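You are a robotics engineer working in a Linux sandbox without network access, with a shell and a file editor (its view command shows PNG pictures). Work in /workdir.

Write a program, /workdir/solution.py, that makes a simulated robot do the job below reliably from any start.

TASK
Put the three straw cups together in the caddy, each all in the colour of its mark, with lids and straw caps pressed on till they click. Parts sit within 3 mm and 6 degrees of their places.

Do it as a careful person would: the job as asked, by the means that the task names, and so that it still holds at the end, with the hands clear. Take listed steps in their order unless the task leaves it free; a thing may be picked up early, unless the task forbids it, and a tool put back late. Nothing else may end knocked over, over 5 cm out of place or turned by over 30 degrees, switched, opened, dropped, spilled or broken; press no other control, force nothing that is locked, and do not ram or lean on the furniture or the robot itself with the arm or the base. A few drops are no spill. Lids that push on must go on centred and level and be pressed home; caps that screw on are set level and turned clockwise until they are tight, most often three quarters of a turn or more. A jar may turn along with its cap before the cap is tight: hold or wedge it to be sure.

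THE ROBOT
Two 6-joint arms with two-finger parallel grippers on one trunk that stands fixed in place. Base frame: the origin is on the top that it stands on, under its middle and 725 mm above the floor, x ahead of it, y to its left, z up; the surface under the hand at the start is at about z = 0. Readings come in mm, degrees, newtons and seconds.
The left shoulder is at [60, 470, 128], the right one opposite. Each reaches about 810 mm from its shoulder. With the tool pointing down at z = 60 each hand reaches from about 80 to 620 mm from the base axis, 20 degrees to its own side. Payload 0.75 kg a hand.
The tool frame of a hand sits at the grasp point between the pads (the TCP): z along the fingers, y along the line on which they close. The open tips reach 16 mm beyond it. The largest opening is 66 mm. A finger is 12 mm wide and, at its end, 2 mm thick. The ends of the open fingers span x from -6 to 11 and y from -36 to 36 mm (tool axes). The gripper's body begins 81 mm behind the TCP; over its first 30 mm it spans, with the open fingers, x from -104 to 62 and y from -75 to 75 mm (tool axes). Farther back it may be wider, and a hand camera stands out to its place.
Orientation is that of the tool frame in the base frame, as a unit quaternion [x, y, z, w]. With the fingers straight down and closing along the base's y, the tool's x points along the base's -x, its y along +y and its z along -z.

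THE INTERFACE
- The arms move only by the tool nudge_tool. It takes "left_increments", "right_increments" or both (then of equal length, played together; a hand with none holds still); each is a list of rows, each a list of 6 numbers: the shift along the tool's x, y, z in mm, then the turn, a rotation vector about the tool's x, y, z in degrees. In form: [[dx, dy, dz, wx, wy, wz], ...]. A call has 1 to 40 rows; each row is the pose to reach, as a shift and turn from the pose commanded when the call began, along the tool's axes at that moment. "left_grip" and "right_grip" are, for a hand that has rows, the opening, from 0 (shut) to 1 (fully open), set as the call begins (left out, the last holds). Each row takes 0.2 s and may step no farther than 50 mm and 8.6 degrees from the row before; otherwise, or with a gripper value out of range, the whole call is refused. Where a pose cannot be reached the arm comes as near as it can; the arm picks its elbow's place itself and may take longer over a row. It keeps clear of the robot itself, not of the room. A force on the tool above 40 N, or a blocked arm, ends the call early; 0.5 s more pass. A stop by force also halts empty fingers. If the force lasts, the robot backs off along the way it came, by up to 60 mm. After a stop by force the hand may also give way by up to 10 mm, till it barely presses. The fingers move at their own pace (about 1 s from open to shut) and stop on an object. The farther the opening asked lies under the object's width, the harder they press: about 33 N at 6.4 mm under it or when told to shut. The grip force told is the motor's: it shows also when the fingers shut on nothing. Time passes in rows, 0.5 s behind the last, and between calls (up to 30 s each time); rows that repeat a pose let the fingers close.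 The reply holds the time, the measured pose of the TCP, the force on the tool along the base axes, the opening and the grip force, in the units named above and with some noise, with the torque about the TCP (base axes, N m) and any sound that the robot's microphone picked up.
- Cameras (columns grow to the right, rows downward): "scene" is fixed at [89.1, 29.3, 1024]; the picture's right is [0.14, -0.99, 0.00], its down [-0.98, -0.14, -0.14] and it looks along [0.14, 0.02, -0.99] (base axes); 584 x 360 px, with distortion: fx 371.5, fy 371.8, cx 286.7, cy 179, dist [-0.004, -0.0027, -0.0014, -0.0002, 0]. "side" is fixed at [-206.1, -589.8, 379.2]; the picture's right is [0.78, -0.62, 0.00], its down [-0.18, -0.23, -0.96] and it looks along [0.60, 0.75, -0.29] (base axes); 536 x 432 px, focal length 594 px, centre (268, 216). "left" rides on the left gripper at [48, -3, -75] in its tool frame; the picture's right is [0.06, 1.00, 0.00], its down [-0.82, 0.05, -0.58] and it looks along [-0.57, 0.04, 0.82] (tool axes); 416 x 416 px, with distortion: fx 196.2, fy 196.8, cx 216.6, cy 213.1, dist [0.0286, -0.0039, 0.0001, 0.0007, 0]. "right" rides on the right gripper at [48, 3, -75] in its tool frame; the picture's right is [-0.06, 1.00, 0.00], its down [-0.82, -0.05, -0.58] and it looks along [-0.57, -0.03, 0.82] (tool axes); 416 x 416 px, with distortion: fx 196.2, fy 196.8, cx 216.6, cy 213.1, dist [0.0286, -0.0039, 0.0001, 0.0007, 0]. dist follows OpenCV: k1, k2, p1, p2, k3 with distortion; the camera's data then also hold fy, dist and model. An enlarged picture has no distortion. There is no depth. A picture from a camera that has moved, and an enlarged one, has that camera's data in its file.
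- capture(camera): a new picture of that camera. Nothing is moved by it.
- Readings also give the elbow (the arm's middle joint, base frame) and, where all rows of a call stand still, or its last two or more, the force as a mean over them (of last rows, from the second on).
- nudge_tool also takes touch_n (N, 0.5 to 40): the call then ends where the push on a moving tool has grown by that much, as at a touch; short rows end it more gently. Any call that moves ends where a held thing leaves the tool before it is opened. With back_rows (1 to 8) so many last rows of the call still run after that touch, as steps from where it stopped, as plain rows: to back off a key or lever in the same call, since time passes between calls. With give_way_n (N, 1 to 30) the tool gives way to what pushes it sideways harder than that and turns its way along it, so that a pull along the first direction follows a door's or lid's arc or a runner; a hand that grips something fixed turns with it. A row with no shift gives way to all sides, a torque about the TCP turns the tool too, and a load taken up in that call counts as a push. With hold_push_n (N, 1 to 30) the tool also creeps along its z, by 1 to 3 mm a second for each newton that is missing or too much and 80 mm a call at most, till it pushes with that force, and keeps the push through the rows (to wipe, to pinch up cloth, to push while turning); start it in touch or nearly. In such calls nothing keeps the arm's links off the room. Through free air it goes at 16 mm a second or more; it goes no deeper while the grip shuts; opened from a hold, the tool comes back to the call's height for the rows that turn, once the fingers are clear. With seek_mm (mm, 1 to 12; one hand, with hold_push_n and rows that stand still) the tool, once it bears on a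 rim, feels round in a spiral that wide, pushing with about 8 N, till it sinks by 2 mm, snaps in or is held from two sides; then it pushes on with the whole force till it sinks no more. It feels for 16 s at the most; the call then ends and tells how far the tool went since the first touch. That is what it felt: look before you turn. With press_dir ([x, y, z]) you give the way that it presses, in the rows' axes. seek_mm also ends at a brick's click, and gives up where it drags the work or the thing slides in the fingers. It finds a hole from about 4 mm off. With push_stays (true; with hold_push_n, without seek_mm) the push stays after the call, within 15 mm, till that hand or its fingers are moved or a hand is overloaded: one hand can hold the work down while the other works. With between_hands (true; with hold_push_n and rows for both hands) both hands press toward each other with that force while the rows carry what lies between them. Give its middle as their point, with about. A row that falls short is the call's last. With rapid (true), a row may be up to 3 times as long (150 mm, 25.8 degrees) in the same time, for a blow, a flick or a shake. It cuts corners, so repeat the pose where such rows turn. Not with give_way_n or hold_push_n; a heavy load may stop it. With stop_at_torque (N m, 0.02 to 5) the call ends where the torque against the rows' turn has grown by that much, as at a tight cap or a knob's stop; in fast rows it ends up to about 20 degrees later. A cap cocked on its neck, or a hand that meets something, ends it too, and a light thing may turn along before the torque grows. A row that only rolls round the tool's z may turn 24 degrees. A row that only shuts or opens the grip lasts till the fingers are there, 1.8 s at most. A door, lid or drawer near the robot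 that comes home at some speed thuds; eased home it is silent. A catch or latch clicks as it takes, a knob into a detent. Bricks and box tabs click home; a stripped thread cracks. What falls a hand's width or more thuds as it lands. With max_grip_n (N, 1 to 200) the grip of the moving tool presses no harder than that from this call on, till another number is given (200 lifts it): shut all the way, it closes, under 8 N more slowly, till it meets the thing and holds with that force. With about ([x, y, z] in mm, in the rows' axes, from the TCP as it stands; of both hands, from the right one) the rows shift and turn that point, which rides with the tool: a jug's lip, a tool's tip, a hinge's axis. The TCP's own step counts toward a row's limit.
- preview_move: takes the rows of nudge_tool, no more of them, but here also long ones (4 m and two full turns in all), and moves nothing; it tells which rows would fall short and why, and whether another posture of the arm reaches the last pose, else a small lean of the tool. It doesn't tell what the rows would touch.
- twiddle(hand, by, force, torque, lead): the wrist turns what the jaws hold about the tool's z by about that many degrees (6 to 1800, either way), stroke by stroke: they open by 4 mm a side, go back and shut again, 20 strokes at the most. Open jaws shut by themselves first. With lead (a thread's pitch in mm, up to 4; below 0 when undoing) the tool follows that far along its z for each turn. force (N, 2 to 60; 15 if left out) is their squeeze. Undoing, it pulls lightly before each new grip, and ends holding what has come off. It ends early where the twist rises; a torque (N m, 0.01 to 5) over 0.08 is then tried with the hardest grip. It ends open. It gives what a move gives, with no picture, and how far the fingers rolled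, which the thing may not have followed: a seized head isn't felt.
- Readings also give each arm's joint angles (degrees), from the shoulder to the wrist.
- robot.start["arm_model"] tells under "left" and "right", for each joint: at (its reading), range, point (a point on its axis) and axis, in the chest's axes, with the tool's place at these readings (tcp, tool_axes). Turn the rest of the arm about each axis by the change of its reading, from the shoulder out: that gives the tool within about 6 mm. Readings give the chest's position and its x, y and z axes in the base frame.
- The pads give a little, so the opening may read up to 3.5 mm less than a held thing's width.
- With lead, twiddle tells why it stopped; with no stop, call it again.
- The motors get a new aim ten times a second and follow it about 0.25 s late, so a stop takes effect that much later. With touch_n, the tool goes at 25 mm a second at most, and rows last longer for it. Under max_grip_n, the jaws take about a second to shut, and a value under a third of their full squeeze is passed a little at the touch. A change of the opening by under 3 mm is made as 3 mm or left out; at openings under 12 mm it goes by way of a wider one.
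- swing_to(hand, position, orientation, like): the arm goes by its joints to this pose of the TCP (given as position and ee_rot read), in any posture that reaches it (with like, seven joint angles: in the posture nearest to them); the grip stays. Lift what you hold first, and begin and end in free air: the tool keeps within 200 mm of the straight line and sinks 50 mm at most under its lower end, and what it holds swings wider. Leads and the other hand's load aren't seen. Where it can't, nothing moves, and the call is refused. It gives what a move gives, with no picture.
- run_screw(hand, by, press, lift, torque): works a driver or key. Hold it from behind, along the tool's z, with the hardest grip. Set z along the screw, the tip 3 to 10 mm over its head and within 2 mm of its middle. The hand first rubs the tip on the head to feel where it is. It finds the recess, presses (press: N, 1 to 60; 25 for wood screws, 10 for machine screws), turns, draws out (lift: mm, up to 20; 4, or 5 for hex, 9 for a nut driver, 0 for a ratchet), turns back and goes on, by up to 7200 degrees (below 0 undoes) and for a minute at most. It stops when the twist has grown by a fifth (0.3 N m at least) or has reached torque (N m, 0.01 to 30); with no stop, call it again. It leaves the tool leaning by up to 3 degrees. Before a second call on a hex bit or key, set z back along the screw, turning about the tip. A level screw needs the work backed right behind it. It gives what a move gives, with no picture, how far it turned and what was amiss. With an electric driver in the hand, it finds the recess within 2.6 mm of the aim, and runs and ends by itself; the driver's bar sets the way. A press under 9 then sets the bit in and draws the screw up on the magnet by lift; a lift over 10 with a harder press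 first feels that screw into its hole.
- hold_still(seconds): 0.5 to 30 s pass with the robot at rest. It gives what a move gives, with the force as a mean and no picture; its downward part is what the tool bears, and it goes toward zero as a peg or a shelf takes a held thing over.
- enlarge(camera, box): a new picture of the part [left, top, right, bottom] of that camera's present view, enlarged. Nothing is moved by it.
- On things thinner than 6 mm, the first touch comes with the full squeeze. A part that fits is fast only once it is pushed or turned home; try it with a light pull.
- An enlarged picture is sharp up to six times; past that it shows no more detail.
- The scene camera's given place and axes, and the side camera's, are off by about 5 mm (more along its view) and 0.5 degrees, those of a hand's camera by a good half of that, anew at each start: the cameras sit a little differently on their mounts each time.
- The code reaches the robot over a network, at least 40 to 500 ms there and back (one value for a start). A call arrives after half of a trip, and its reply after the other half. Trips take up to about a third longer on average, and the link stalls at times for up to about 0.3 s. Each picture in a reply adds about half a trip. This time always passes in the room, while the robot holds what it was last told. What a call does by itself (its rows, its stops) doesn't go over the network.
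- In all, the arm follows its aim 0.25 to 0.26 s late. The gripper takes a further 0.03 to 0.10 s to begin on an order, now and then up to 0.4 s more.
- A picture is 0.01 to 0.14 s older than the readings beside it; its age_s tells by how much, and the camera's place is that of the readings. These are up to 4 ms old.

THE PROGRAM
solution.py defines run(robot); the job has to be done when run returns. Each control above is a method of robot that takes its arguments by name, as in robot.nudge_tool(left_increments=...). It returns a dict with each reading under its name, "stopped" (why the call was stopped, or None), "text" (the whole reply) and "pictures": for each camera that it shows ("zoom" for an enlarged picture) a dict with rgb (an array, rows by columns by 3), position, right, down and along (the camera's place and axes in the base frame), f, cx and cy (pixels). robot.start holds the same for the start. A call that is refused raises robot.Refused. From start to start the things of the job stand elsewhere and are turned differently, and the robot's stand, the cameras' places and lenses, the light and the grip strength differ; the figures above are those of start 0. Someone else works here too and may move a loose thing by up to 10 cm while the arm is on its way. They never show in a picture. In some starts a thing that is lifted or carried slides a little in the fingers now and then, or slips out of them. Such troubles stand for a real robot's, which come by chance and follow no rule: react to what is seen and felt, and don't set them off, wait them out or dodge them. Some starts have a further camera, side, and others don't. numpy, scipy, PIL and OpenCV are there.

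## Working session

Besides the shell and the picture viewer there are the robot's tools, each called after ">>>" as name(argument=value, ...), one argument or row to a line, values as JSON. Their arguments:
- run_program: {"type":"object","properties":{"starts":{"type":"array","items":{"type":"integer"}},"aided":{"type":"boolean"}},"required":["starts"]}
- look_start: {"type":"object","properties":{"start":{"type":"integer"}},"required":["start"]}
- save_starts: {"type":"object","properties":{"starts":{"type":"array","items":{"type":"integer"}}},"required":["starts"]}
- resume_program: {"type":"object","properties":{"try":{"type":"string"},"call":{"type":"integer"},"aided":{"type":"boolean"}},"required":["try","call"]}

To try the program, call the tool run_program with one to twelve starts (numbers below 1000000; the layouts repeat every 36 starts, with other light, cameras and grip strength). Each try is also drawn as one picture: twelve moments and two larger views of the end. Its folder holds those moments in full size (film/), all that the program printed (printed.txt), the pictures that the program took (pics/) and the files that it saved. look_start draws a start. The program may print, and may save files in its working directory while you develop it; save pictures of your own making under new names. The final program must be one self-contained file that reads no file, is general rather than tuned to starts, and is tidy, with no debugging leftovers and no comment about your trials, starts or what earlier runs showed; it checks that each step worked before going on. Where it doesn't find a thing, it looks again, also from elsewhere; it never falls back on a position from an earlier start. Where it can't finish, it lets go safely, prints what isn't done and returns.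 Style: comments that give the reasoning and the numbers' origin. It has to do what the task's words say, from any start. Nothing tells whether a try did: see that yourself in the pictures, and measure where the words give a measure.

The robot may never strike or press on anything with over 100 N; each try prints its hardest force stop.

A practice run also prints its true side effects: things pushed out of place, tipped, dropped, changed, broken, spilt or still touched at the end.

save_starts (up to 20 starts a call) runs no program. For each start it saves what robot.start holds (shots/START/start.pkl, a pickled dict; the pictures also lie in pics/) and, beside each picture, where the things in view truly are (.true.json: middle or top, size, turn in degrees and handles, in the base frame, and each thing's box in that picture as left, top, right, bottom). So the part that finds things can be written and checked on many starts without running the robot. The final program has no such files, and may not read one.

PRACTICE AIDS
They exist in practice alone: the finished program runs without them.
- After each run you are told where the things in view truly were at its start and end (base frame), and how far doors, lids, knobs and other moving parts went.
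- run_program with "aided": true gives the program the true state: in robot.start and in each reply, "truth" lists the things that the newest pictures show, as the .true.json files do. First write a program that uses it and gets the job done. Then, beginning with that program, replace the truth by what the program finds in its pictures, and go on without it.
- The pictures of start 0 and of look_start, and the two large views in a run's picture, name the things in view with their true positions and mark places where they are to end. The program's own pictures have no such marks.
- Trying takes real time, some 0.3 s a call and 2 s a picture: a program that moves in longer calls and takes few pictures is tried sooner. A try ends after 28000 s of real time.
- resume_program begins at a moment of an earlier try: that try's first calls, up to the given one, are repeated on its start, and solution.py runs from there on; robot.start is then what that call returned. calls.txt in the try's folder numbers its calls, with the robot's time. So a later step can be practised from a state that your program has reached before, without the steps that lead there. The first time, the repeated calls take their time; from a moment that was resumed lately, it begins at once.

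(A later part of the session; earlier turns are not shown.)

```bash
SCENE_DOUBT = np.r_[[7.0] * 3, [0.6 * DEG] * 3]


class Thing:
    """A shape at a pose. Its place is believed near `expected`, as firmly as `belief` says."""

    def __init__(self, kind, colour, shape, T):
        self.kind, self.colour, self.shape = kind, colour, shape
        self.name = f"{colour} {kind}" if colour else kind
        self.done = False
        self.rest_at(T)

    def expect(self, T, belief):
        self.T, self.expected, self.belief = T, T, belief

    def rest_at(self, T, spread=15.0):
        """On a level support only place and heading are open; a straw leans a little in its hole."""
        lean = 1.5 if self.kind == "straw" and T[2, 2] > 0.9 else 0.05
        turn = 0.05 if self.kind in SHAPES and T[2, 2] > 0.9 else 25
        self.expect(T, information([spread, spread, 0.1], [lean, lean, turn]))

    @property
    def middle(self):
        return apply(self.T, self.shape.middle)


def lying(kind, middle, yaw):
    """Pose of a round part on its side, with its top toward yaw."""
    shape = SHAPES[kind]
    slope = {"beaker": 3.15 / 85.5, "straw": 2.9 / 128, "cap": 0.0}[kind]
    axis = unit(heading(yaw) + slope * UP)
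    foot = {"beaker": 26.0, "straw": 4.1, "cap": 8.5}[kind]
    return along(np.r_[middle[:2] - axis[:2] * shape.length / 2, foot], axis)


class Station:
    """The robot, its cameras and the things found so far."""

    def __init__(self, robot):
        self.robot = robot
        self.arms = {side: Arm(self, side) for side in SIDES}
        self.scene_error = np.zeros(6)
        self.things = {}
        self.fixtures = [(MAST, pose())] + [(PLINTH, pose(a.shoulder * [1, 1, 0])) for a in self.arms.values()]
        self.sounds = []
        self.lenses = {name: View(robot.start["pictures"][name], name) for name in ("scene",) + SIDES}
        self.mounts = {side: inv(arm.chain.forward(arm.q)) @ self.lenses[side].given
                       for side, arm in self.arms.items()}

    def call(self, name, **arguments):
        reply = getattr(self.robot, name)(**arguments)
        if "left_position" in reply:
            for arm in self.arms.values():
                arm.read(reply)
            self.sounds += [text for text in reply["text"].splitlines() if "click" in text]
        return reply

    def other(self, arm):
        return self.arms["left" if arm.side == "right" else "right"]

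    # ---- pictures

    def camera(self, view):
        """Calibrated pose of a view's camera, and its change with all 42 calibration values."""
        A = np.zeros((6, 42))
        if view.camera == "scene":
            A[:, :6] = np.eye(6)
            return moved(view.given, self.scene_error), A
        first = 6 + 18 * SIDES.index(view.camera)
        T, A[:, first:first + 18] = self.arms[view.camera].camera(view)
        return T, A

    def lens(self, camera, q=None):
        """The camera's whole view as it would be now, or at q, without taking a picture."""
        view = self.lenses[camera]
        if camera != "scene":
            view.q = self.arms[camera].q if q is None else q
            view.given = self.arms[camera].chain.forward(view.q) @ self.mounts[camera]
        view.T = self.camera(view)[0]
        return view

    def look(self, camera, points=None, border=12.0):
        """A new picture: the whole view, or enlarged to the points and border mm around them."""
        lens = self.lens(camera)
        if points is None:
            picture = self.call("capture", camera=camera)["pictures"][camera]
        else:
            depth = np.maximum(lens.depth(points), 30)
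            uv, pad = lens.project(points), (border * lens.f[0] / depth)[:, None]
            low, high = np.maximum((uv - pad).min(0), 0), np.minimum((uv + pad).max(0), lens.size)
            half = np.minimum(lens.size * max(((high - low) / lens.size).max(), 1 / 6), lens.size) / 2
            middle = np.clip((low + high) / 2, half, lens.size - half)
            corners = [int(round(v)) for v in np.r_[middle - half, middle + half]]
            picture = self.call("enlarge", camera=camera, box=corners)["pictures"]["zoom"]
        view = View(picture, camera, None if points is None else lens.wood)
        if points is None:
            lens.wood = view.wood
        view.q = self.arms[camera].q if camera != "scene" else None
        view.offset = np.zeros(6)
        view.T = self.camera(view)[0]
        view.arms = {side: (arm.q, arm.width) for side, arm in self.arms.items()}
        return view

    def blockers(self, view, thing):
        """What may hide part of a thing in a view."""
        found = [(t.shape, t.T, t.colour) for t in self.things.values() if t.name != thing.name]
        found += [(shape, T, None) for shape, T in self.fixtures]
        for side, (q, width) in view.arms.items():
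            bodies = self.arms[side].bodies(q, width - 1.5)
            found += [(shape, T, None) for shape, T in (bodies[:2] if side == view.camera else bodies)]

        def cone(shape, T):
            ray = apply(T, shape.middle) - view.T[:3, 3]
            return unit(ray), np.arcsin(shape.radius / np.linalg.norm(ray)) if shape.radius < np.linalg.norm(ray) else np.pi

        ray, angle = cone(thing.shape, thing.T)
        cones = [cone(shape, T) for shape, T, _ in found]
        return [b for b, (r, a) in zip(found, cones) if np.arccos(np.clip(r @ ray, -1, 1)) < a + angle]

    def edges(self, view, thing, mm):
        """A thing's edges in a view, looked for within mm of where they should be; None out of view."""
        depth = view.depth(thing.middle)
        if depth < 20 or not view.inside(view.project(thing.middle), -thing.shape.radius * view.f[0] / depth):
            return None
        reach = float(np.clip(mm * view.f[0] / depth, 2, 70))
        edges = Edges(view, thing.shape, thing.T, thing.colour, reach, self.blockers(view, thing))
        edges.reach, edges.thing, edges.tolerance = reach, thing, 0.8 + 0.35 * view.f[0] / depth
        return edges

    # ---- fitting

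    def fit(self, things, views, reaches=(4, 2, 1), calibrate=False, noise=None):
        """Least squares over the things' poses, each picture's own error and, if asked, the calibration.

        Returns for each thing how many samples of its outline lie on an edge, and how many should.
        """
        n = 42 + 6 * (len(things) + len(views))
        slots = {id(x): slice(42 + 6 * k, 48 + 6 * k) for k, x in enumerate(list(things) + list(views))}
        doubt = np.r_[SCENE_DOUBT, ARM_DOUBT, ARM_DOUBT]
        for mm in reaches:
            sightings = [e for e in (self.edges(v, t, mm) for v in views for t in things) if e]
            for _ in range(3):
                H, pull = np.zeros((n, n)), np.zeros(n)
                H[:42, :42] = np.diag(1 / doubt ** 2)
                pull[:42] = -calibrate * np.r_[self.scene_error, self.arms["left"].errors, self.arms["right"].errors] / doubt ** 2
                for thing in things:
                    s = slots[id(thing)]
                    H[s, s], pull[s] = thing.belief, thing.belief @ gap(thing.T, thing.expected)
                chains = {}
                for view in views:
                    s = slots[id(view)]
                    H[s, s] = VIEW_NOISE[view.camera] if noise is None else noise
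                    pull[s] = -H[s, s] @ view.offset
                    chains[id(view)] = np.zeros((6, n))
                    chains[id(view)][:, s] = np.eye(6)
                    if calibrate:
                        chains[id(view)][:, :42] = self.camera(view)[1]
                for e in sightings:
                    h, g = e.normal_form(e.view.T, e.thing.T, max(e.reach / 2, 1.0))
                    A = -carried_to(e.view.T, e.thing.T) @ chains[id(e.view)]
                    A[:, slots[id(e.thing)]] += np.eye(6)
                    H += A.T @ h @ A
                    pull += A.T @ g
                step = np.linalg.solve(H, pull)
                self.scene_error += step[:6]
                for k, side in enumerate(SIDES):
                    self.arms[side].errors += step[6 + 18 * k:24 + 18 * k]
                for thing in things:
                    thing.T = moved(thing.T, step[slots[id(thing)]])
                for view in views:
                    view.offset = view.offset + step[slots[id(view)]]
                    view.T = moved(self.camera(view)[0], view.offset)
        covariance = np.linalg.inv(H)
        counts = np.zeros((len(things), 2))
        for e in sightings:
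            counts[things.index(e.thing)] += e.support(e.view.T, e.thing.T, e.tolerance), e.expected
        for thing, (seen, expected) in zip(things, counts):
            thing.seen, thing.match = seen, seen / (expected + 4)
            thing.covariance = covariance[slots[id(thing)], slots[id(thing)]]
        self.covariance = covariance[:42, :42]

    def fit_alone(self, thing, views, reaches):
        """Fits one thing with the cameras taken as they are."""
        for mm in reaches:
            sightings = [e for e in (self.edges(v, thing, mm) for v in views) if e]
            for _ in range(3):
                H, pull = thing.belief.copy(), thing.belief @ gap(thing.T, thing.expected)
                for e in sightings:
                    h, g = e.normal_form(e.view.T, thing.T, max(e.reach / 2, 1.0))
                    H, pull = H + h, pull + g
                thing.T = moved(thing.T, np.linalg.solve(H, pull))
        thing.seen = sum(e.support(e.view.T, thing.T, e.tolerance) for e in sightings)
        thing.match = thing.seen / (sum(e.expected for e in sightings) + 8)
        return thing

    # ---- finding

    @staticmethod
    def blobs(view, colour):
        """The pixels of each patch of a colour."""
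        mask = (view.map(colour) > 0.5).astype(np.uint8)
        count, labels, stats, _ = cv2.connectedComponentsWithStats(mask)
        for k in range(1, count):
            x, y, w, h, area = stats[k]
            if area >= 10:
                rows, columns = np.nonzero(labels[y:y + h, x:x + w] == k)
                yield np.c_[columns + x, rows + y].astype(float)

    def find_caddy(self, view):
        """Three marks of different colours in a row at the wells' pitch, on a white block."""
        marks = []
        for colour in COLOURS:
            spots = [(view.on_level(b.mean(0), CADDY_TOP), len(b)) for b in self.blobs(view, colour)]
            marks.append([p for p, area in spots if on_table(p)
                          and 200 < area * (view.depth(p) / view.f[0]) ** 2 < 2500])
        best = None
        for order in ((0, 1, 2), (1, 0, 2), (0, 2, 1)):
            for a, b, c in itertools.product(*(marks[k] for k in order)):
                if abs(np.linalg.norm(c - a) - 2 * WELL_PITCH) > 25 or np.linalg.norm(a + c - 2 * b) > 25:
                    continue
                for way in (1, -1):
                    R = rot(UP * np.arctan2(*(way * (c - a))[1::-1]))
                    caddy = Thing("caddy", None, Caddy([COLOURS[k] for k in order[::way]]),
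                                  pose((a + b + c) / 3 - R @ [0, MARK_Y, CADDY_TOP], R))
                    caddy.expect(caddy.T, information([15, 15, 12], [1, 1, 10]))
                    self.fit_alone(caddy, [view], (10, 6, 3))
                    if caddy.match > 0.5 and (best is None or caddy.match > best.match):
                        best = caddy
        return best

    def guesses(self, view, kind, colour):
        """Poses in which a part would explain one of the patches of its colour."""
        shape = SHAPES[kind]
        least, most = {"beaker": (1000, 9000), "lid": (700, 5000), "cap": (90, 800), "straw": (50, 2200)}[kind]
        for blob in self.blobs(view, colour):
            height = {"beaker": 44, "lid": 11, "cap": 8.5, "straw": 90}[kind]
            p = view.on_level(blob.mean(0), height)
            if not on_table(p) or not least < len(blob) * (view.depth(p) / view.f[0]) ** 2 < most:
                continue
            if kind == "cap":
                yield from (lying(kind, p, yaw) for yaw in np.arange(0, 360, 45) * DEG)
            elif kind == "straw":
                # Of an upright thing, the top shows farthest from the point below the camera.
                tops = view.on_level(blob, STRAW_IN_HOLDER + shape.length - 6)
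                far = np.linalg.norm((tops - view.T[:3, 3])[:, :2], axis=1)
                yield pose(np.r_[tops[far > far.max() - 11].mean(0)[:2], STRAW_IN_HOLDER])
            else:
                yield pose(p * [1, 1, 0])

    def find(self, kind, colour, views, near=None):
        """The best account of a part in these views, or None. Pictures on the leaflets fail
        because their outlines do not fit the part from more than one side."""
        tried, best = [], None
        for view in views:
            for T in self.guesses(view, kind, colour):
                if near is not None and np.linalg.norm(apply(T, SHAPES[kind].middle)[:2] - near[:2]) > 170:
                    continue
                if any(np.linalg.norm(T[:3, 3] - t[:3, 3]) < 5 and T[:3, 2] @ t[:3, 2] > 0.9 for t in tried):
                    continue
                part = self.fit_alone(Thing(kind, colour, SHAPES[kind], T), [view], (6, 3, 1.5))
                if part.match < 0.45 or self.overlaps(part):
                    continue
                tried += [T, part.T]
                self.fit_alone(part, views, (2.5, 1.2))
                if part.match > 0.5 and (best is None or part.match > best.match):
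                    best = part
        return best

    def overlaps(self, part):
        others = [(t.shape, t.T) for t in self.things.values() if t.name != part.name] + self.fixtures
        return any(shape.distance(apply(inv(T), part.middle)) < 0 for shape, T in others)

    def find_leaflets(self, views):
        """Leaning sheets: paper all over their face, and bare wood before and beside their foot."""
        face = np.array([[134 * u, y, 265 * u] for u in (0.02, 0.05, 0.2, 0.4, 0.6)
                         for y in np.linspace(-203, 203, 15)])
        around = np.array([[-8.0, y, 0] for y in np.linspace(-203, 203, 15)]
                          + [[134 * u, y, 265 * u] for u in np.linspace(0.02, 0.3, 6) for y in (-218, 218)])
        papers = [cv2.blur(ramp(v.hsv[..., 1], v.wood[1] - 0.1, v.wood[1] - 0.18) * ramp(v.hsv[..., 2], 0.25, 0.4)
                           * ramp(v.hsv[..., 1], 0.02, 0.05), (3, 3)) for v in views]

        def scores(places):
            c, s = np.cos(places[:, 2:]), np.sin(places[:, 2:])
            means = []
            for X in (face, around):
                X = np.stack([places[:, :1] + c * X[:, 0] - s * X[:, 1], places[:, 1:2] + s * X[:, 0] + c * X[:, 1],
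                              0 * c + X[:, 2]], -1)
                total, count = np.zeros(X.shape[:2]), np.zeros(X.shape[:2])
                for view, paper in zip(views, papers):
                    uv = view.project(X)
                    shown = view.inside(uv) & (view.depth(X) > 50) & (view.sample(view.hsv[..., 2], uv) > 0.25)
                    total, count = total + view.sample(paper, uv) * shown, count + shown
                means.append((total / np.maximum(count, 1)).sum(1) / ((count > 0).sum(1) + 3))
            return means[0] - means[1]

        grid = box(np.arange(380, 700, 14), np.arange(-750, 500, 25), np.array([-16, -8, 0, 8, 16]) * DEG)
        values, found = scores(grid), []
        while values.max() > 0.45 and len(found) < 2:
            fine = grid[np.argmax(values)] + box(range(-12, 13, 3), range(-24, 25, 6), np.arange(-6, 7, 1.5) * DEG)
            x, y, yaw = fine[np.argmax(scores(fine))]
            found.append((LEAFLET, pose([x, y, 0], rot(UP * yaw))))
            values[np.abs(grid[:, 1] - y) < 400] = 0
        return found

    def align(self, view, things, span):
        """First guess for an uncalibrated hand: the turn about the fingertips, within span degrees,
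        that lays the known things on their colours."""
        marks = {colour: [] for colour in COLOURS + ("white",)}
        for t in things:
            if t.kind == "caddy":
                for x, colour in zip((-WELL_PITCH, 0, WELL_PITCH), t.shape.marks):
                    marks[colour].append(apply(t.T, ring(7, CADDY_TOP, 12, (x, MARK_Y))))
                marks["white"].append(apply(t.T, box((-118, -41, 41, 118), (-42, -20, 5, 25, 42), (CADDY_TOP,))))
            elif t.kind == "lid":
                marks[t.colour].append(apply(t.T, ring(21, 12, 8)))
            elif t.kind == "beaker":
                marks[t.colour].append(apply(t.T, np.vstack([ring(18, 20, 4), ring(20, 75, 4)])))
        turns = box(*[np.linspace(-span, span, 11) * DEG] * 3)
        R, tip = Rotation.from_rotvec(turns).as_matrix(), self.arms[view.camera].pose_at(view.q)[:3, 3]
        score = -np.sum(turns ** 2, axis=1) / (span * DEG) ** 2
        for colour, points in marks.items():
            uv = view.project(np.einsum("ni,kij->knj", np.vstack(points) - tip, R) + tip)
            score += (view.sample(cv2.GaussianBlur(view.map(colour), (0, 0), 2), uv) * view.inside(uv)).sum(1)
        best = R[np.argmax(score)]
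        turned = pose(tip - best @ tip, best) @ view.T
        view.offset, view.T = gap(self.camera(view)[0], turned), turned


def on_table(p):
    """Within the arms' common reach on the table."""
    return -20 < p[0] < 680 and abs(p[1]) < 580
E
cat > src/g_plan.py <<'E'


# ---------------------------------------------------------------- clearances and paths

CLUTTER = 40.0      # other things on the table (a slate with food) are lower than this


def skin(shape):
    """Points all over a shape, close enough that no part of the hand slips between them."""
    if not hasattr(shape, "skin"):
        spacing = 5.0 if shape.radius < 80 else 8.0 if shape.radius < 140 else 18.0
        points = []
        for cloud in shape.clouds:
            for a, b, c in cloud[ConvexHull(cloud).simplices]:
                n = int(max(np.linalg.norm(b - a), np.linalg.norm(c - a), np.linalg.norm(c - b)) / spacing) + 2
                u, v = np.triu_indices(n + 1)
                points.append(a + np.outer(u / n, b - a) + np.outer(1 - v / n, c - a))
        points = np.vstack(points)
        shape.skin = points[np.unique(np.round(points / spacing), axis=0, return_index=True)[1]]
    return shape.skin


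class Room:
    """Everything that one arm has to keep clear of, as points."""

    def __init__(self, station, arm, without=(), other_arm=True):
        self.arm = arm
        bodies = [(t.shape, t.T) for t in station.things.values() if t not in without and t is not arm.held]
        bodies += station.fixtures + (station.other(arm).bodies() if other_arm else [])
        self.points = np.vstack([apply(T, skin(shape)) for shape, T in bodies])
        self.tree = cKDTree(self.points)

    def distance(self, shape, T, far=40.0):
        near = self.tree.query_ball_point(apply(T, shape.middle), shape.radius + far)
        if not near:
            return far
        X = apply(inv(T), self.points[near])
        low, high = np.vstack(shape.clouds).min(0), np.vstack(shape.clouds).max(0)
        X = X[np.all((X > low - far) & (X < high + far), axis=1)]
        return min(far, shape.distance(X).min()) if len(X) else far

    def clearance(self, q, width, carrying=False):
        """The least distance of the hand and forearm (and of what it holds) from anything.
        The fingers may come close to the table; the rest stays above the clutter."""
        bodies = self.arm.bodies(q, width)[:4]
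        lowest = [apply(T, np.vstack(shape.clouds))[:, 2].min() for shape, T in bodies]
        least = min(lowest[2] - CLUTTER, lowest[3] - CLUTTER, 40.0)
        if carrying:
            least = min(least, lowest[0], lowest[1])
            if self.arm.held:
                bodies.append((self.arm.held.shape, bodies[2][1] @ self.arm.in_hand))
                least = min(least, apply(bodies[-1][1], np.vstack(bodies[-1][0].clouds))[:, 2].min())
        for shape, T in bodies:
            if least > -5:
                least = min(least, self.distance(shape, T))
        return least

    def route(self, goal, width):
        """Joint places from here to goal: direct, or with the shoulder raised to pass over things."""
        arm, start = self.arm, self.arm.q
        ends = self.clearance(start, width, True), self.clearance(goal, width, True)
        lift = np.array([0, -1, 0, 0, 0, 0]) * DEG
        fold = np.array([0, -1, 0.6, 0, 0, 0]) * DEG
        options = [[start, goal]]
        for k in (8, 16, 26, 38):
            options += [[start, (start + goal) / 2 + k * lift, goal], [start, start + k * lift, goal + k * lift, goal],
                        [start, start + k * fold, goal + k * fold, goal]]
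        best = None
        for corners in options:
            if min(arm.chain.margin(q) for q in corners[1:]) < 0.5:
                continue
            path = []
            for a, b in zip(corners, corners[1:]):
                swept = max(np.abs(b - a) @ [650, 650, 450, 250, 250, 120] / 45, np.abs(b - a).max() / (7 * DEG))
                n = int(swept) + 2
                path += [a + (b - a) * (k + 1) / n for k in range(n)]
            # A swinging arm strays by a centimetre or two, so 28 mm are wanted except near the ends.
            spare = np.inf
            for k, q in enumerate(path):
                wanted = min(28, ends[0] - 2 + 3 * k, ends[1] - 2 + 3 * (len(path) - 1 - k))
                spare = min(spare, self.clearance(q, width, True) - wanted)
                if best is not None and spare < best[0]:
                    break
            if spare >= 0:
                return path
            if best is None or spare > best[0]:
                best = spare, path
        if best is None or best[0] < -12:
            raise Trouble(f"no free way for the {arm.side} arm")
        return best[1]
E
sed -i 's/^from scipy.spatial import ConvexHull/from scipy.spatial import ConvexHull, cKDTree/' src/a_geom.py
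cat > src/h_survey.py <<'E'


# ---------------------------------------------------------------- survey

LOOSE_VIEW = information([12] * 3, [5] * 3)     # a picture from a hand that is not calibrated yet


class Survey(Station):
    """Finds the things and calibrates arms and cameras on them."""

    def travel(self, arm, q, **options):
        if np.abs(q - arm.q).max() > 0.3 * DEG:
            arm.follow(Room(self, arm).route(q, arm.width), **options)
        self.carry(arm)

    def carry(self, arm):
        if arm.held:
            arm.held.T = arm.pose @ arm.in_hand

    def park(self, arm):
        """Beside the work and well above it, out of the scene camera's way."""
        side = np.sign(arm.shoulder[1])
        self.travel(arm, arm.solve(pose(arm.shoulder + [230, 50 * side, 190], tool_axes(-12 * DEG * side))), rest=0)

    def scene_tiles(self):
        """The work area in overlapping enlarged pictures of about 1 mm a pixel."""
        lens = self.lens("scene")
        uv = lens.project(box(np.linspace(30, 590, 8), np.linspace(-430, 490, 12), (0, 90)))
        uv = np.clip(uv, 0, lens.size)
        low, high, size = uv.min(0), uv.max(0), lens.size / 2.6
        counts = np.ceil((high - low - 0.25 * size) / (0.75 * size)).astype(int)
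        views = []
        for middle in itertools.product(*(np.linspace(a + s / 2, b - s / 2, n)
                                          for a, b, s, n in zip(low, high, size, counts))):
            if np.all(np.abs(uv - middle) < 0.4 * size, axis=1).sum() > 2:
                corners = lens.on_level(np.array([middle - size / 2, middle + size / 2]), 0)
                views.append(self.look("scene", corners, 0))
        return views

    def viewpoints(self, arm, target, count):
        """Postures that show the target above the fingers and differ as much as they can, so that
        the errors of the single joints can be told apart."""
        room, found = Room(self, arm), []
        toward = np.arctan2(*(target - arm.shoulder)[1::-1])
        for yaw, pitch, lean, reach, off in itertools.product(
                range(-150, 151, 25), (-15, 10, 35, 55), (-25, 0, 25), (170, 260), (-20, 20)):
            R = tool_axes(toward + yaw * DEG, pitch * DEG, lean * DEG)
            sight = R @ rot([off * DEG, 0, 0]) @ rot([0, -12 * DEG, 0]) @ UP
            T = pose(target - sight * (reach + 60) - R @ self.mounts[arm.side][:3, 3], R)
            q = arm.solve(T, 12)
            if q is not None and T[2, 3] > 130 and room.clearance(q, FULL_OPENING, True) > 35:
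                found.append(q)
        if not found:
            return []
        spread = np.array(found) * [3, 2, 2, 1.5, 1.5, 0.6]
        chosen = [int(np.argmin(np.linalg.norm(spread - np.median(spread, axis=0), axis=1)))]
        while len(chosen) < min(count, len(found)):
            chosen.append(int(np.argmax(np.linalg.norm(spread[:, None] - spread[chosen], axis=2).min(1))))
        tour = [chosen.pop(0)]
        while chosen:
            tour.append(chosen.pop(int(np.argmin(np.abs(np.array(found)[chosen] - found[tour[-1]]).sum(1)))))
        return [found[k] for k in tour]

    def missing(self):
        return [(kind, colour) for kind in SHAPES for colour in COLOURS if f"{colour} {kind}" not in self.things]

    def search(self, views):
        for kind, colour in self.missing():
            part = self.find(kind, colour, views)
            if part:
                part.rest_at(part.T)
                self.things[part.name] = part
        self.place_holder()

    def place_holder(self):
        """The holder lies under the row of straws."""
        feet = [t.T[:2, 3] for t in self.things.values() if t.kind == "straw"]
        if len(feet) == 3:
            middle = np.mean(feet, axis=0)
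            row = np.linalg.svd(feet - middle)[2][0]
            self.things["holder"] = Thing("holder", None, HOLDER,
                                          pose(np.r_[middle, 0], rot(UP * np.arctan2(row[1], row[0]))))

    def landmarks(self):
        return [t for t in self.things.values() if t.kind != "holder"]

    def survey(self):
        for arm in self.arms.values():
            arm.glide(shifted(arm.pose, UP * max(0, 270 - arm.pose[2, 3])), 30, rest=0)
            self.park(arm)
        whole = self.look("scene")
        tiles = self.scene_tiles()
        found = [c for c in map(self.find_caddy, tiles + [whole]) if c]
        if not found:
            raise Trouble("the caddy was not found")
        caddy = self.things["caddy"] = max(found, key=lambda c: c.seen)
        caddy.rest_at(pose(caddy.T[:3, 3] * [1, 1, 0], rot(UP * np.arctan2(caddy.T[1, 0], caddy.T[0, 0]))))
        self.fit([caddy], tiles, (6, 3, 1.5), calibrate=True)
        leaflets = self.find_leaflets([whole])
        self.fixtures += leaflets
        self.search(tiles)
        views = list(tiles)
        for arm in self.arms.values():
            for k, q in enumerate(self.viewpoints(arm, caddy.middle, 8)):
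                self.travel(arm, q, rest=3)
                view = self.look(arm.side)
                self.align(view, self.landmarks(), 7 if k < 2 else 3)
                marks = self.landmarks()
                kept = [(t.T, t.expected, t.belief) for t in marks]
                for t in marks:
                    t.expect(t.T, information([0.5] * 3, [0.1] * 3))
                self.fit(marks, [view], (10, 5, 2.5), noise=LOOSE_VIEW)
                good = caddy.match > 0.5
                DBG('view', arm.side, k, round(caddy.match, 2), view.offset[:3], view.offset[3:] / DEG)
                for t, (T, expected, belief) in zip(marks, kept):
                    t.T, t.expected, t.belief = T, expected, belief
                if good:
                    views.append(view)
                    if k in (0, 1, 3):
                        self.fit(marks, views, (2,), calibrate=True)
            self.park(arm)
        self.fit(self.landmarks(), views, (2,), calibrate=True)
        self.fixtures = self.fixtures[:len(self.fixtures) - len(leaflets)]
        self.fixtures += self.find_leaflets([whole] + views[len(tiles):])
        for t in self.landmarks():
            if t.match < 0.5:
                del self.things[t.name]
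        self.search(views)
        self.fit(self.landmarks(), views, (1.5, 1), calibrate=True)
        self.place_holder()
        return views
E
cat > dev/dbg.py <<'E'

import pickle, time
np.set_printoptions(precision=2,suppress=True,linewidth=200)
def DBG(*a): print(*a,flush=True)
LOG=[]
_look=Station.look
def _look2(self,camera,points=None,border=12.0):
    v=_look(self,camera,points,border); LOG.append(v); v.number=len(LOG)-1
    v.things={n:t.T.copy() for n,t in self.things.items()}
    return v
Station.look=_look2
_call=Station.call
def _call2(self,name,**kw):
    r=_call(self,name,**kw); self.last=r
    if 't' in r: self.t=r['t']
    if r.get('truth'):
        self.truth=getattr(self,'truth',{}); self.truth.update({t['name'].replace('beaker lid','lid').replace('straw cap','cap').replace('cup caddy','caddy').replace('straw holder','holder'):t for t in r['truth']})
    if 'left_position' in r:
        extra=[l for l in r['text'].splitlines() if not l.startswith(('left_','right_','chest','t:','left joints','right joints'))]
        if extra: DBG('   >>',r.get('t'),name,extra)
    return r
Station.call=_call2
def dump(st,name='log.pkl'):
    out=[]
    for v in LOG:
        d={k:x for k,x in v.__dict__.items() if k not in('rgb','hsv','maps')}; d['rgb8']=(v.rgb*255+.5).astype(np.uint8); out.append(d)
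    pickle.dump(dict(views=out,start=st.robot.start,scene=st.scene_error,errors={h:a.errors for h,a in st.arms.items()},things={n:(t.kind,t.colour,t.T,getattr(t.shape,'marks',None)) for n,t in st.things.items()},fix=[T for s,T in st.fixtures[3:]],truth=getattr(st,'truth',None)),open(name,'wb'))
def compare(st):
    for n,t in st.things.items():
        tr=getattr(st,'truth',{}).get(n)
        s=f'{n:14s} {t.middle} match {getattr(t,"match",0):.2f} seen {getattr(t,"seen",0):.0f}'
        if tr:
            s+=f' err {t.middle-tr["centre"]}'
            if t.kind=='cap': s+=f' yaw err {wrapped(np.arctan2(t.T[1,2],t.T[0,2])-tr["yaw"]*DEG)/DEG:.0f}'
        DBG(s)
    DBG('leaflets',[(T[:2,3].round(),round(np.arctan2(T[1,0],T[0,0])/DEG)) for s,T in st.fixtures[3:]], getattr(st,'truth',{}).get('straw cup leaflet'))
    for h,a in st.arms.items(): DBG(h,a.errors[:6]/DEG,a.errors[6:9],a.errors[9:12]/DEG,a.errors[12:15],a.errors[15:]/DEG)
    DBG('scene',st.scene_error[:3],st.scene_error[3:]/DEG)
E
cat > dev/e4.py <<'E'
def run(robot):
    st=Survey(robot); t0=time.process_time()
    try:
        views=st.survey()
        DBG('cpu',time.process_time()-t0,'t',st.t,'missing',st.missing())
        compare(st)
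        DBG('offsets',np.array([v.offset for v in views if v.camera!='scene']).std(0)/np.r_[1,1,1,DEG,DEG,DEG])
    finally: dump(st)
E
cat > build.sh <<'E'
#!/bin/sh
cd /workdir; cat $(ls src/*.py | LC_ALL=C sort | sed 's/b2_things/b_shapes.py src\/b2_things/' | tr ' ' '\n' | awk '!s[$0]++') "$@" > solution.py; python3 -m py_compile solution.py
E
mv src/b2_things.py src/b_things.py; cat > build.sh <<'E'
#!/bin/sh
cd /workdir; cat src/*.py "$@" > solution.py; python3 -m py_compile solution.py
E
chmod +x build.sh; ./build.sh dev/dbg.py dev/e4.py; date
```

```text
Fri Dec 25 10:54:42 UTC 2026
```

>>> run_program(
  starts=[9],
  aided=true,
)

```text
start 9: the program ran to its end; ended at 192 s after 58 calls; force stops 0; side effects: none; picture: runs/007_start9/film.png
truly, at the start (base frame, mm): cup caddy middle [400.0, 87.0, 16.0], turned -95.0 degrees; green beaker middle [260.0, 212.0, 44.0], turned 87.0 degrees; green straw middle [448.0, -189.0, 75.0], turned -8.0 degrees; purple beaker middle [361.0, 297.0, 44.0], turned 74.0 degrees; purple straw middle [349.0, -175.0, 75.0], turned -8.0 degrees; yellow beaker middle [62.0, 106.0, 44.0], turned -163.0 degrees; yellow straw middle [398.0, -182.0, 75.0], turned -8.0 degrees; green beaker lid middle [227.0, -10.0, 11.0], turned -62.0 degrees; green straw cap middle [170.0, -107.0, 9.0], turned -40.0 degrees; purple beaker lid middle [187.0, 82.0, 11.0], turned -96.0 degrees; purple straw cap middle [459.0, -91.0, 9.0], turned -70.0 degrees; yellow beaker lid middle [165.0, 340.0, 11.0], turned 169.0 degrees; yellow straw cap middle [254.0, -91.0, 9.0], turned 64.0 degrees; straw cup leaflet middle [573.0, 152.0, 133.0], turned -90.0 degrees; straw holder middle [398.0, -182.0, 16.0], turned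 -8.0 degrees; sugared toast stick middle [305.0, -295.0, 18.0], turned -95.0 degrees
truly, at the end (base frame, mm): cup caddy middle [400.0, 87.0, 16.0], turned -95.0 degrees; green beaker middle [260.0, 212.0, 44.0], turned 87.0 degrees; green straw middle [445.0, -182.0, 75.0], turned -40.0 degrees; purple beaker middle [361.0, 297.0, 44.0], turned 74.0 degrees; purple straw middle [347.0, -179.0, 75.0], turned -19.0 degrees; yellow beaker middle [62.0, 106.0, 44.0], turned -163.0 degrees; yellow straw middle [398.0, -178.0, 75.0], turned -49.0 degrees; green beaker lid middle [227.0, -10.0, 11.0], turned -62.0 degrees; green straw cap middle [170.0, -107.0, 9.0], turned -40.0 degrees; purple beaker lid middle [187.0, 82.0, 11.0], turned -96.0 degrees; purple straw cap middle [459.0, -91.0, 9.0], turned -70.0 degrees; yellow beaker lid middle [165.0, 340.0, 11.0], turned 169.0 degrees; yellow straw cap middle [254.0, -91.0, 9.0], turned 64.0 degrees; red pizza box front wall middle [320.0, -476.0, 2.0], turned to -0.0 degrees (shut 90.0, open 0.0); red pizza box middle [320.0, -583.0, 2.0], turned -180.0 degrees; red pizza box wall top middle [320.0, -447.0, 2.0], turned to -0.0 degrees (shut 90.0, open 0.0)
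truly, parts that move: red pizza box front wall turns from 90 (shut) to 0 (open) degrees: -0 at the start, -0 to -0 on the way, -0 at the end; red pizza box wall top turns from 90 (shut) to 0 (open) degrees: -0 at the start, -0 to -0 on the way, -0 at the end; red pizza box inner wall turns from 90 (shut) to 0 (open) degrees: 0 at the start, 0 to 0 on the way, 0 at the end; red pizza box left front ear turns from 90 (shut) to 0 (open) degrees: -0 at the start, -0 to -0 on the way, -0 at the end
view left 0 0.95 [7.06 0.59 4.03] [-2.75  3.39  4.25]
view left 1 0.88 [ 3.09 -2.14  3.37] [ 0.32 -0.12  0.14]
view left 2 0.79 [-2.09  3.06 -0.82] [-0.45  0.53 -0.97]
view left 3 0.91 [-2.89 -2.04  0.87] [-0.73 -0.55 -0.47]
view left 4 0.9 [ 1.76 -0.96  0.28] [-0.07  0.04 -0.2 ]
view left 5 0.92 [ 3.1   1.62 -0.7 ] [-0.55  0.19  0.08]
view left 6 0.95 [-0.19 -0.29  0.39] [-0.02 -0.08 -0.13]
view left 7 0.86 [-0.84  1.74 -1.53] [-0.45  0.1   0.18]
view right 0 0.9 [8.92 3.21 1.41] [-0.73  0.67 -0.79]
view right 1 0.86 [-0.55 -3.87  1.64] [ 0.62 -1.18 -0.65]
view right 2 0.87 [3.55 3.52 1.16] [-0.77  0.53  0.1 ]
view right 3 0.91 [1.33 1.78 0.73] [-0.4   0.37 -0.08]
view right 4 0.89 [-0.48 -0.69  0.44] [-0.07  0.05 -0.2 ]
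view right 5 0.69 [-7.47  0.77  1.55] [-0.03  0.45 -1.27]
view right 6 0.86 [-0.71 -0.65  0.15] [ 0.21 -0.11 -0.24]
view right 7 0.93 [0.55 0.05 0.53] [0.16 0.03 0.01]
cpu 22.008774536 t 191.6 missing [('straw', 'green'), ('straw', 'purple')]
caddy          [400.7   84.67  16.11] match 0.92 seen 3249 err [ 0.7  -2.33  0.11]
green beaker   [260.36 210.41  43.62] match 0.86 seen 763 err [ 0.36 -1.59 -0.38]
purple beaker  [362.89 295.61  43.74] match 0.87 seen 608 err [ 1.89 -1.39 -0.26]
yellow beaker  [ 61.03 104.53  43.82] match 0.91 seen 564 err [-0.97 -1.47 -0.18]
green lid      [227.01 -11.94  10.42] match 0.74 seen 716 err [ 0.01 -1.94 -0.58]
purple lid     [186.64  80.71  10.5 ] match 0.76 seen 739 err [-0.36 -1.29 -0.5 ]
yellow lid     [166.08 339.87  10.5 ] match 0.74 seen 385 err [ 1.08 -0.13 -0.5 ]
green cap      [ 168.44 -109.33    8.45] match 0.87 seen 486 err [-1.56 -2.33 -0.55] yaw err -1
purple cap     [459.91 -93.93   8.43] match 0.66 seen 720 err [ 0.91 -2.93 -0.57] yaw err -6
yellow cap     [253.34 -94.55   8.52] match 0.75 seen 528 err [-0.66 -3.55 -0.48] yaw err 0
yellow straw   [ 397.81 -186.01   75.13] match 0.55 seen 380 err [-0.19 -8.01  0.13]
leaflets [] {'name': 'straw cup leaflet', 'centre': [573.0, 152.0, 133.0], 'size': [420.0, 193.0, 265.0], 'yaw': -90.0, 'tilt': 0, 'foot_top_z': [0.0, 265.0]}
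left [-1.01  0.25 -0.25  3.82 -0.04  1.95] [1.09 1.09 0.56] [-0.25 -0.08  0.09] [-1.36  1.1  -3.61] [ 0.02 -0.07 -0.1 ]
right [ 0.19 -0.24 -0.41 -1.08  1.3   2.01] [ 1.91 -1.01  0.23] [-0.36  0.1   0.02] [-0.42  0.98  2.38] [0.17 0.08 0.17]
scene [-1.52 -1.6   7.44] [ 0.19  0.44 -0.58]
offsets [0.22 0.14 0.22 0.05 0.04 0.05]
```

```bash
cd /workdir; d=$(ls -d runs/* | tail -1); head -30 $d/printed.txt
```

```text
view left 0 0.95 [7.06 0.59 4.03] [-2.75  3.39  4.25]
view left 1 0.88 [ 3.09 -2.14  3.37] [ 0.32 -0.12  0.14]
view left 2 0.79 [-2.09  3.06 -0.82] [-0.45  0.53 -0.97]
view left 3 0.91 [-2.89 -2.04  0.87] [-0.73 -0.55 -0.47]
view left 4 0.9 [ 1.76 -0.96  0.28] [-0.07  0.04 -0.2 ]
view left 5 0.92 [ 3.1   1.62 -0.7 ] [-0.55  0.19  0.08]
view left 6 0.95 [-0.19 -0.29  0.39] [-0.02 -0.08 -0.13]
view left 7 0.86 [-0.84  1.74 -1.53] [-0.45  0.1   0.18]
view right 0 0.9 [8.92 3.21 1.41] [-0.73  0.67 -0.79]
view right 1 0.86 [-0.55 -3.87  1.64] [ 0.62 -1.18 -0.65]
view right 2 0.87 [3.55 3.52 1.16] [-0.77  0.53  0.1 ]
view right 3 0.91 [1.33 1.78 0.73] [-0.4   0.37 -0.08]
view right 4 0.89 [-0.48 -0.69  0.44] [-0.07  0.05 -0.2 ]
view right 5 0.69 [-7.47  0.77  1.55] [-0.03  0.45 -1.27]
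view right 6 0.86 [-0.71 -0.65  0.15] [ 0.21 -0.11 -0.24]
view right 7 0.93 [0.55 0.05 0.53] [0.16 0.03 0.01]
cpu 22.008774536 t 191.6 missing [('straw', 'green'), ('straw', 'purple')]
caddy          [400.7   84.67  16.11] match 0.92 seen 3249 err [ 0.7  -2.33  0.11]
green beaker   [260.36 210.41  43.62] match 0.86 seen 763 err [ 0.36 -1.59 -0.38]
purple beaker  [362.89 295.61  43.74] match 0.87 seen 608 err [ 1.89 -1.39 -0.26]
yellow beaker  [ 61.03 104.53  43.82] match 0.91 seen 564 err [-0.97 -1.47 -0.18]
green lid      [227.01 -11.94  10.42] match 0.74 seen 716 err [ 0.01 -1.94 -0.58]
purple lid     [186.64  80.71  10.5 ] match 0.76 seen 739 err [-0.36 -1.29 -0.5 ]
yellow lid     [166.08 339.87  10.5 ] match 0.74 seen 385 err [ 1.08 -0.13 -0.5 ]
green cap      [ 168.44 -109.33    8.45] match 0.87 seen 486 err [-1.56 -2.33 -0.55] yaw err -1
purple cap     [459.91 -93.93   8.43] match 0.66 seen 720 err [ 0.91 -2.93 -0.57] yaw err -6
yellow cap     [253.34 -94.55   8.52] match 0.75 seen 528 err [-0.66 -3.55 -0.48] yaw err 0
yellow straw   [ 397.81 -186.01   75.13] match 0.55 seen 380 err [-0.19 -8.01  0.13]
leaflets [] {'name': 'straw cup leaflet', 'centre': [573.0, 152.0, 133.0], 'size': [420.0, 193.0, 265.0], 'yaw': -90.0, 'tilt': 0, 'foot_top_z': [0.0, 265.0]}
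left [-1.01  0.25 -0.25  3.82 -0.04  1.95] [1.09 1.09 0.56] [-0.25 -0.08  0.09] [-1.36  1.1  -3.61] [ 0.02 -0.07 -0.1 ]
```

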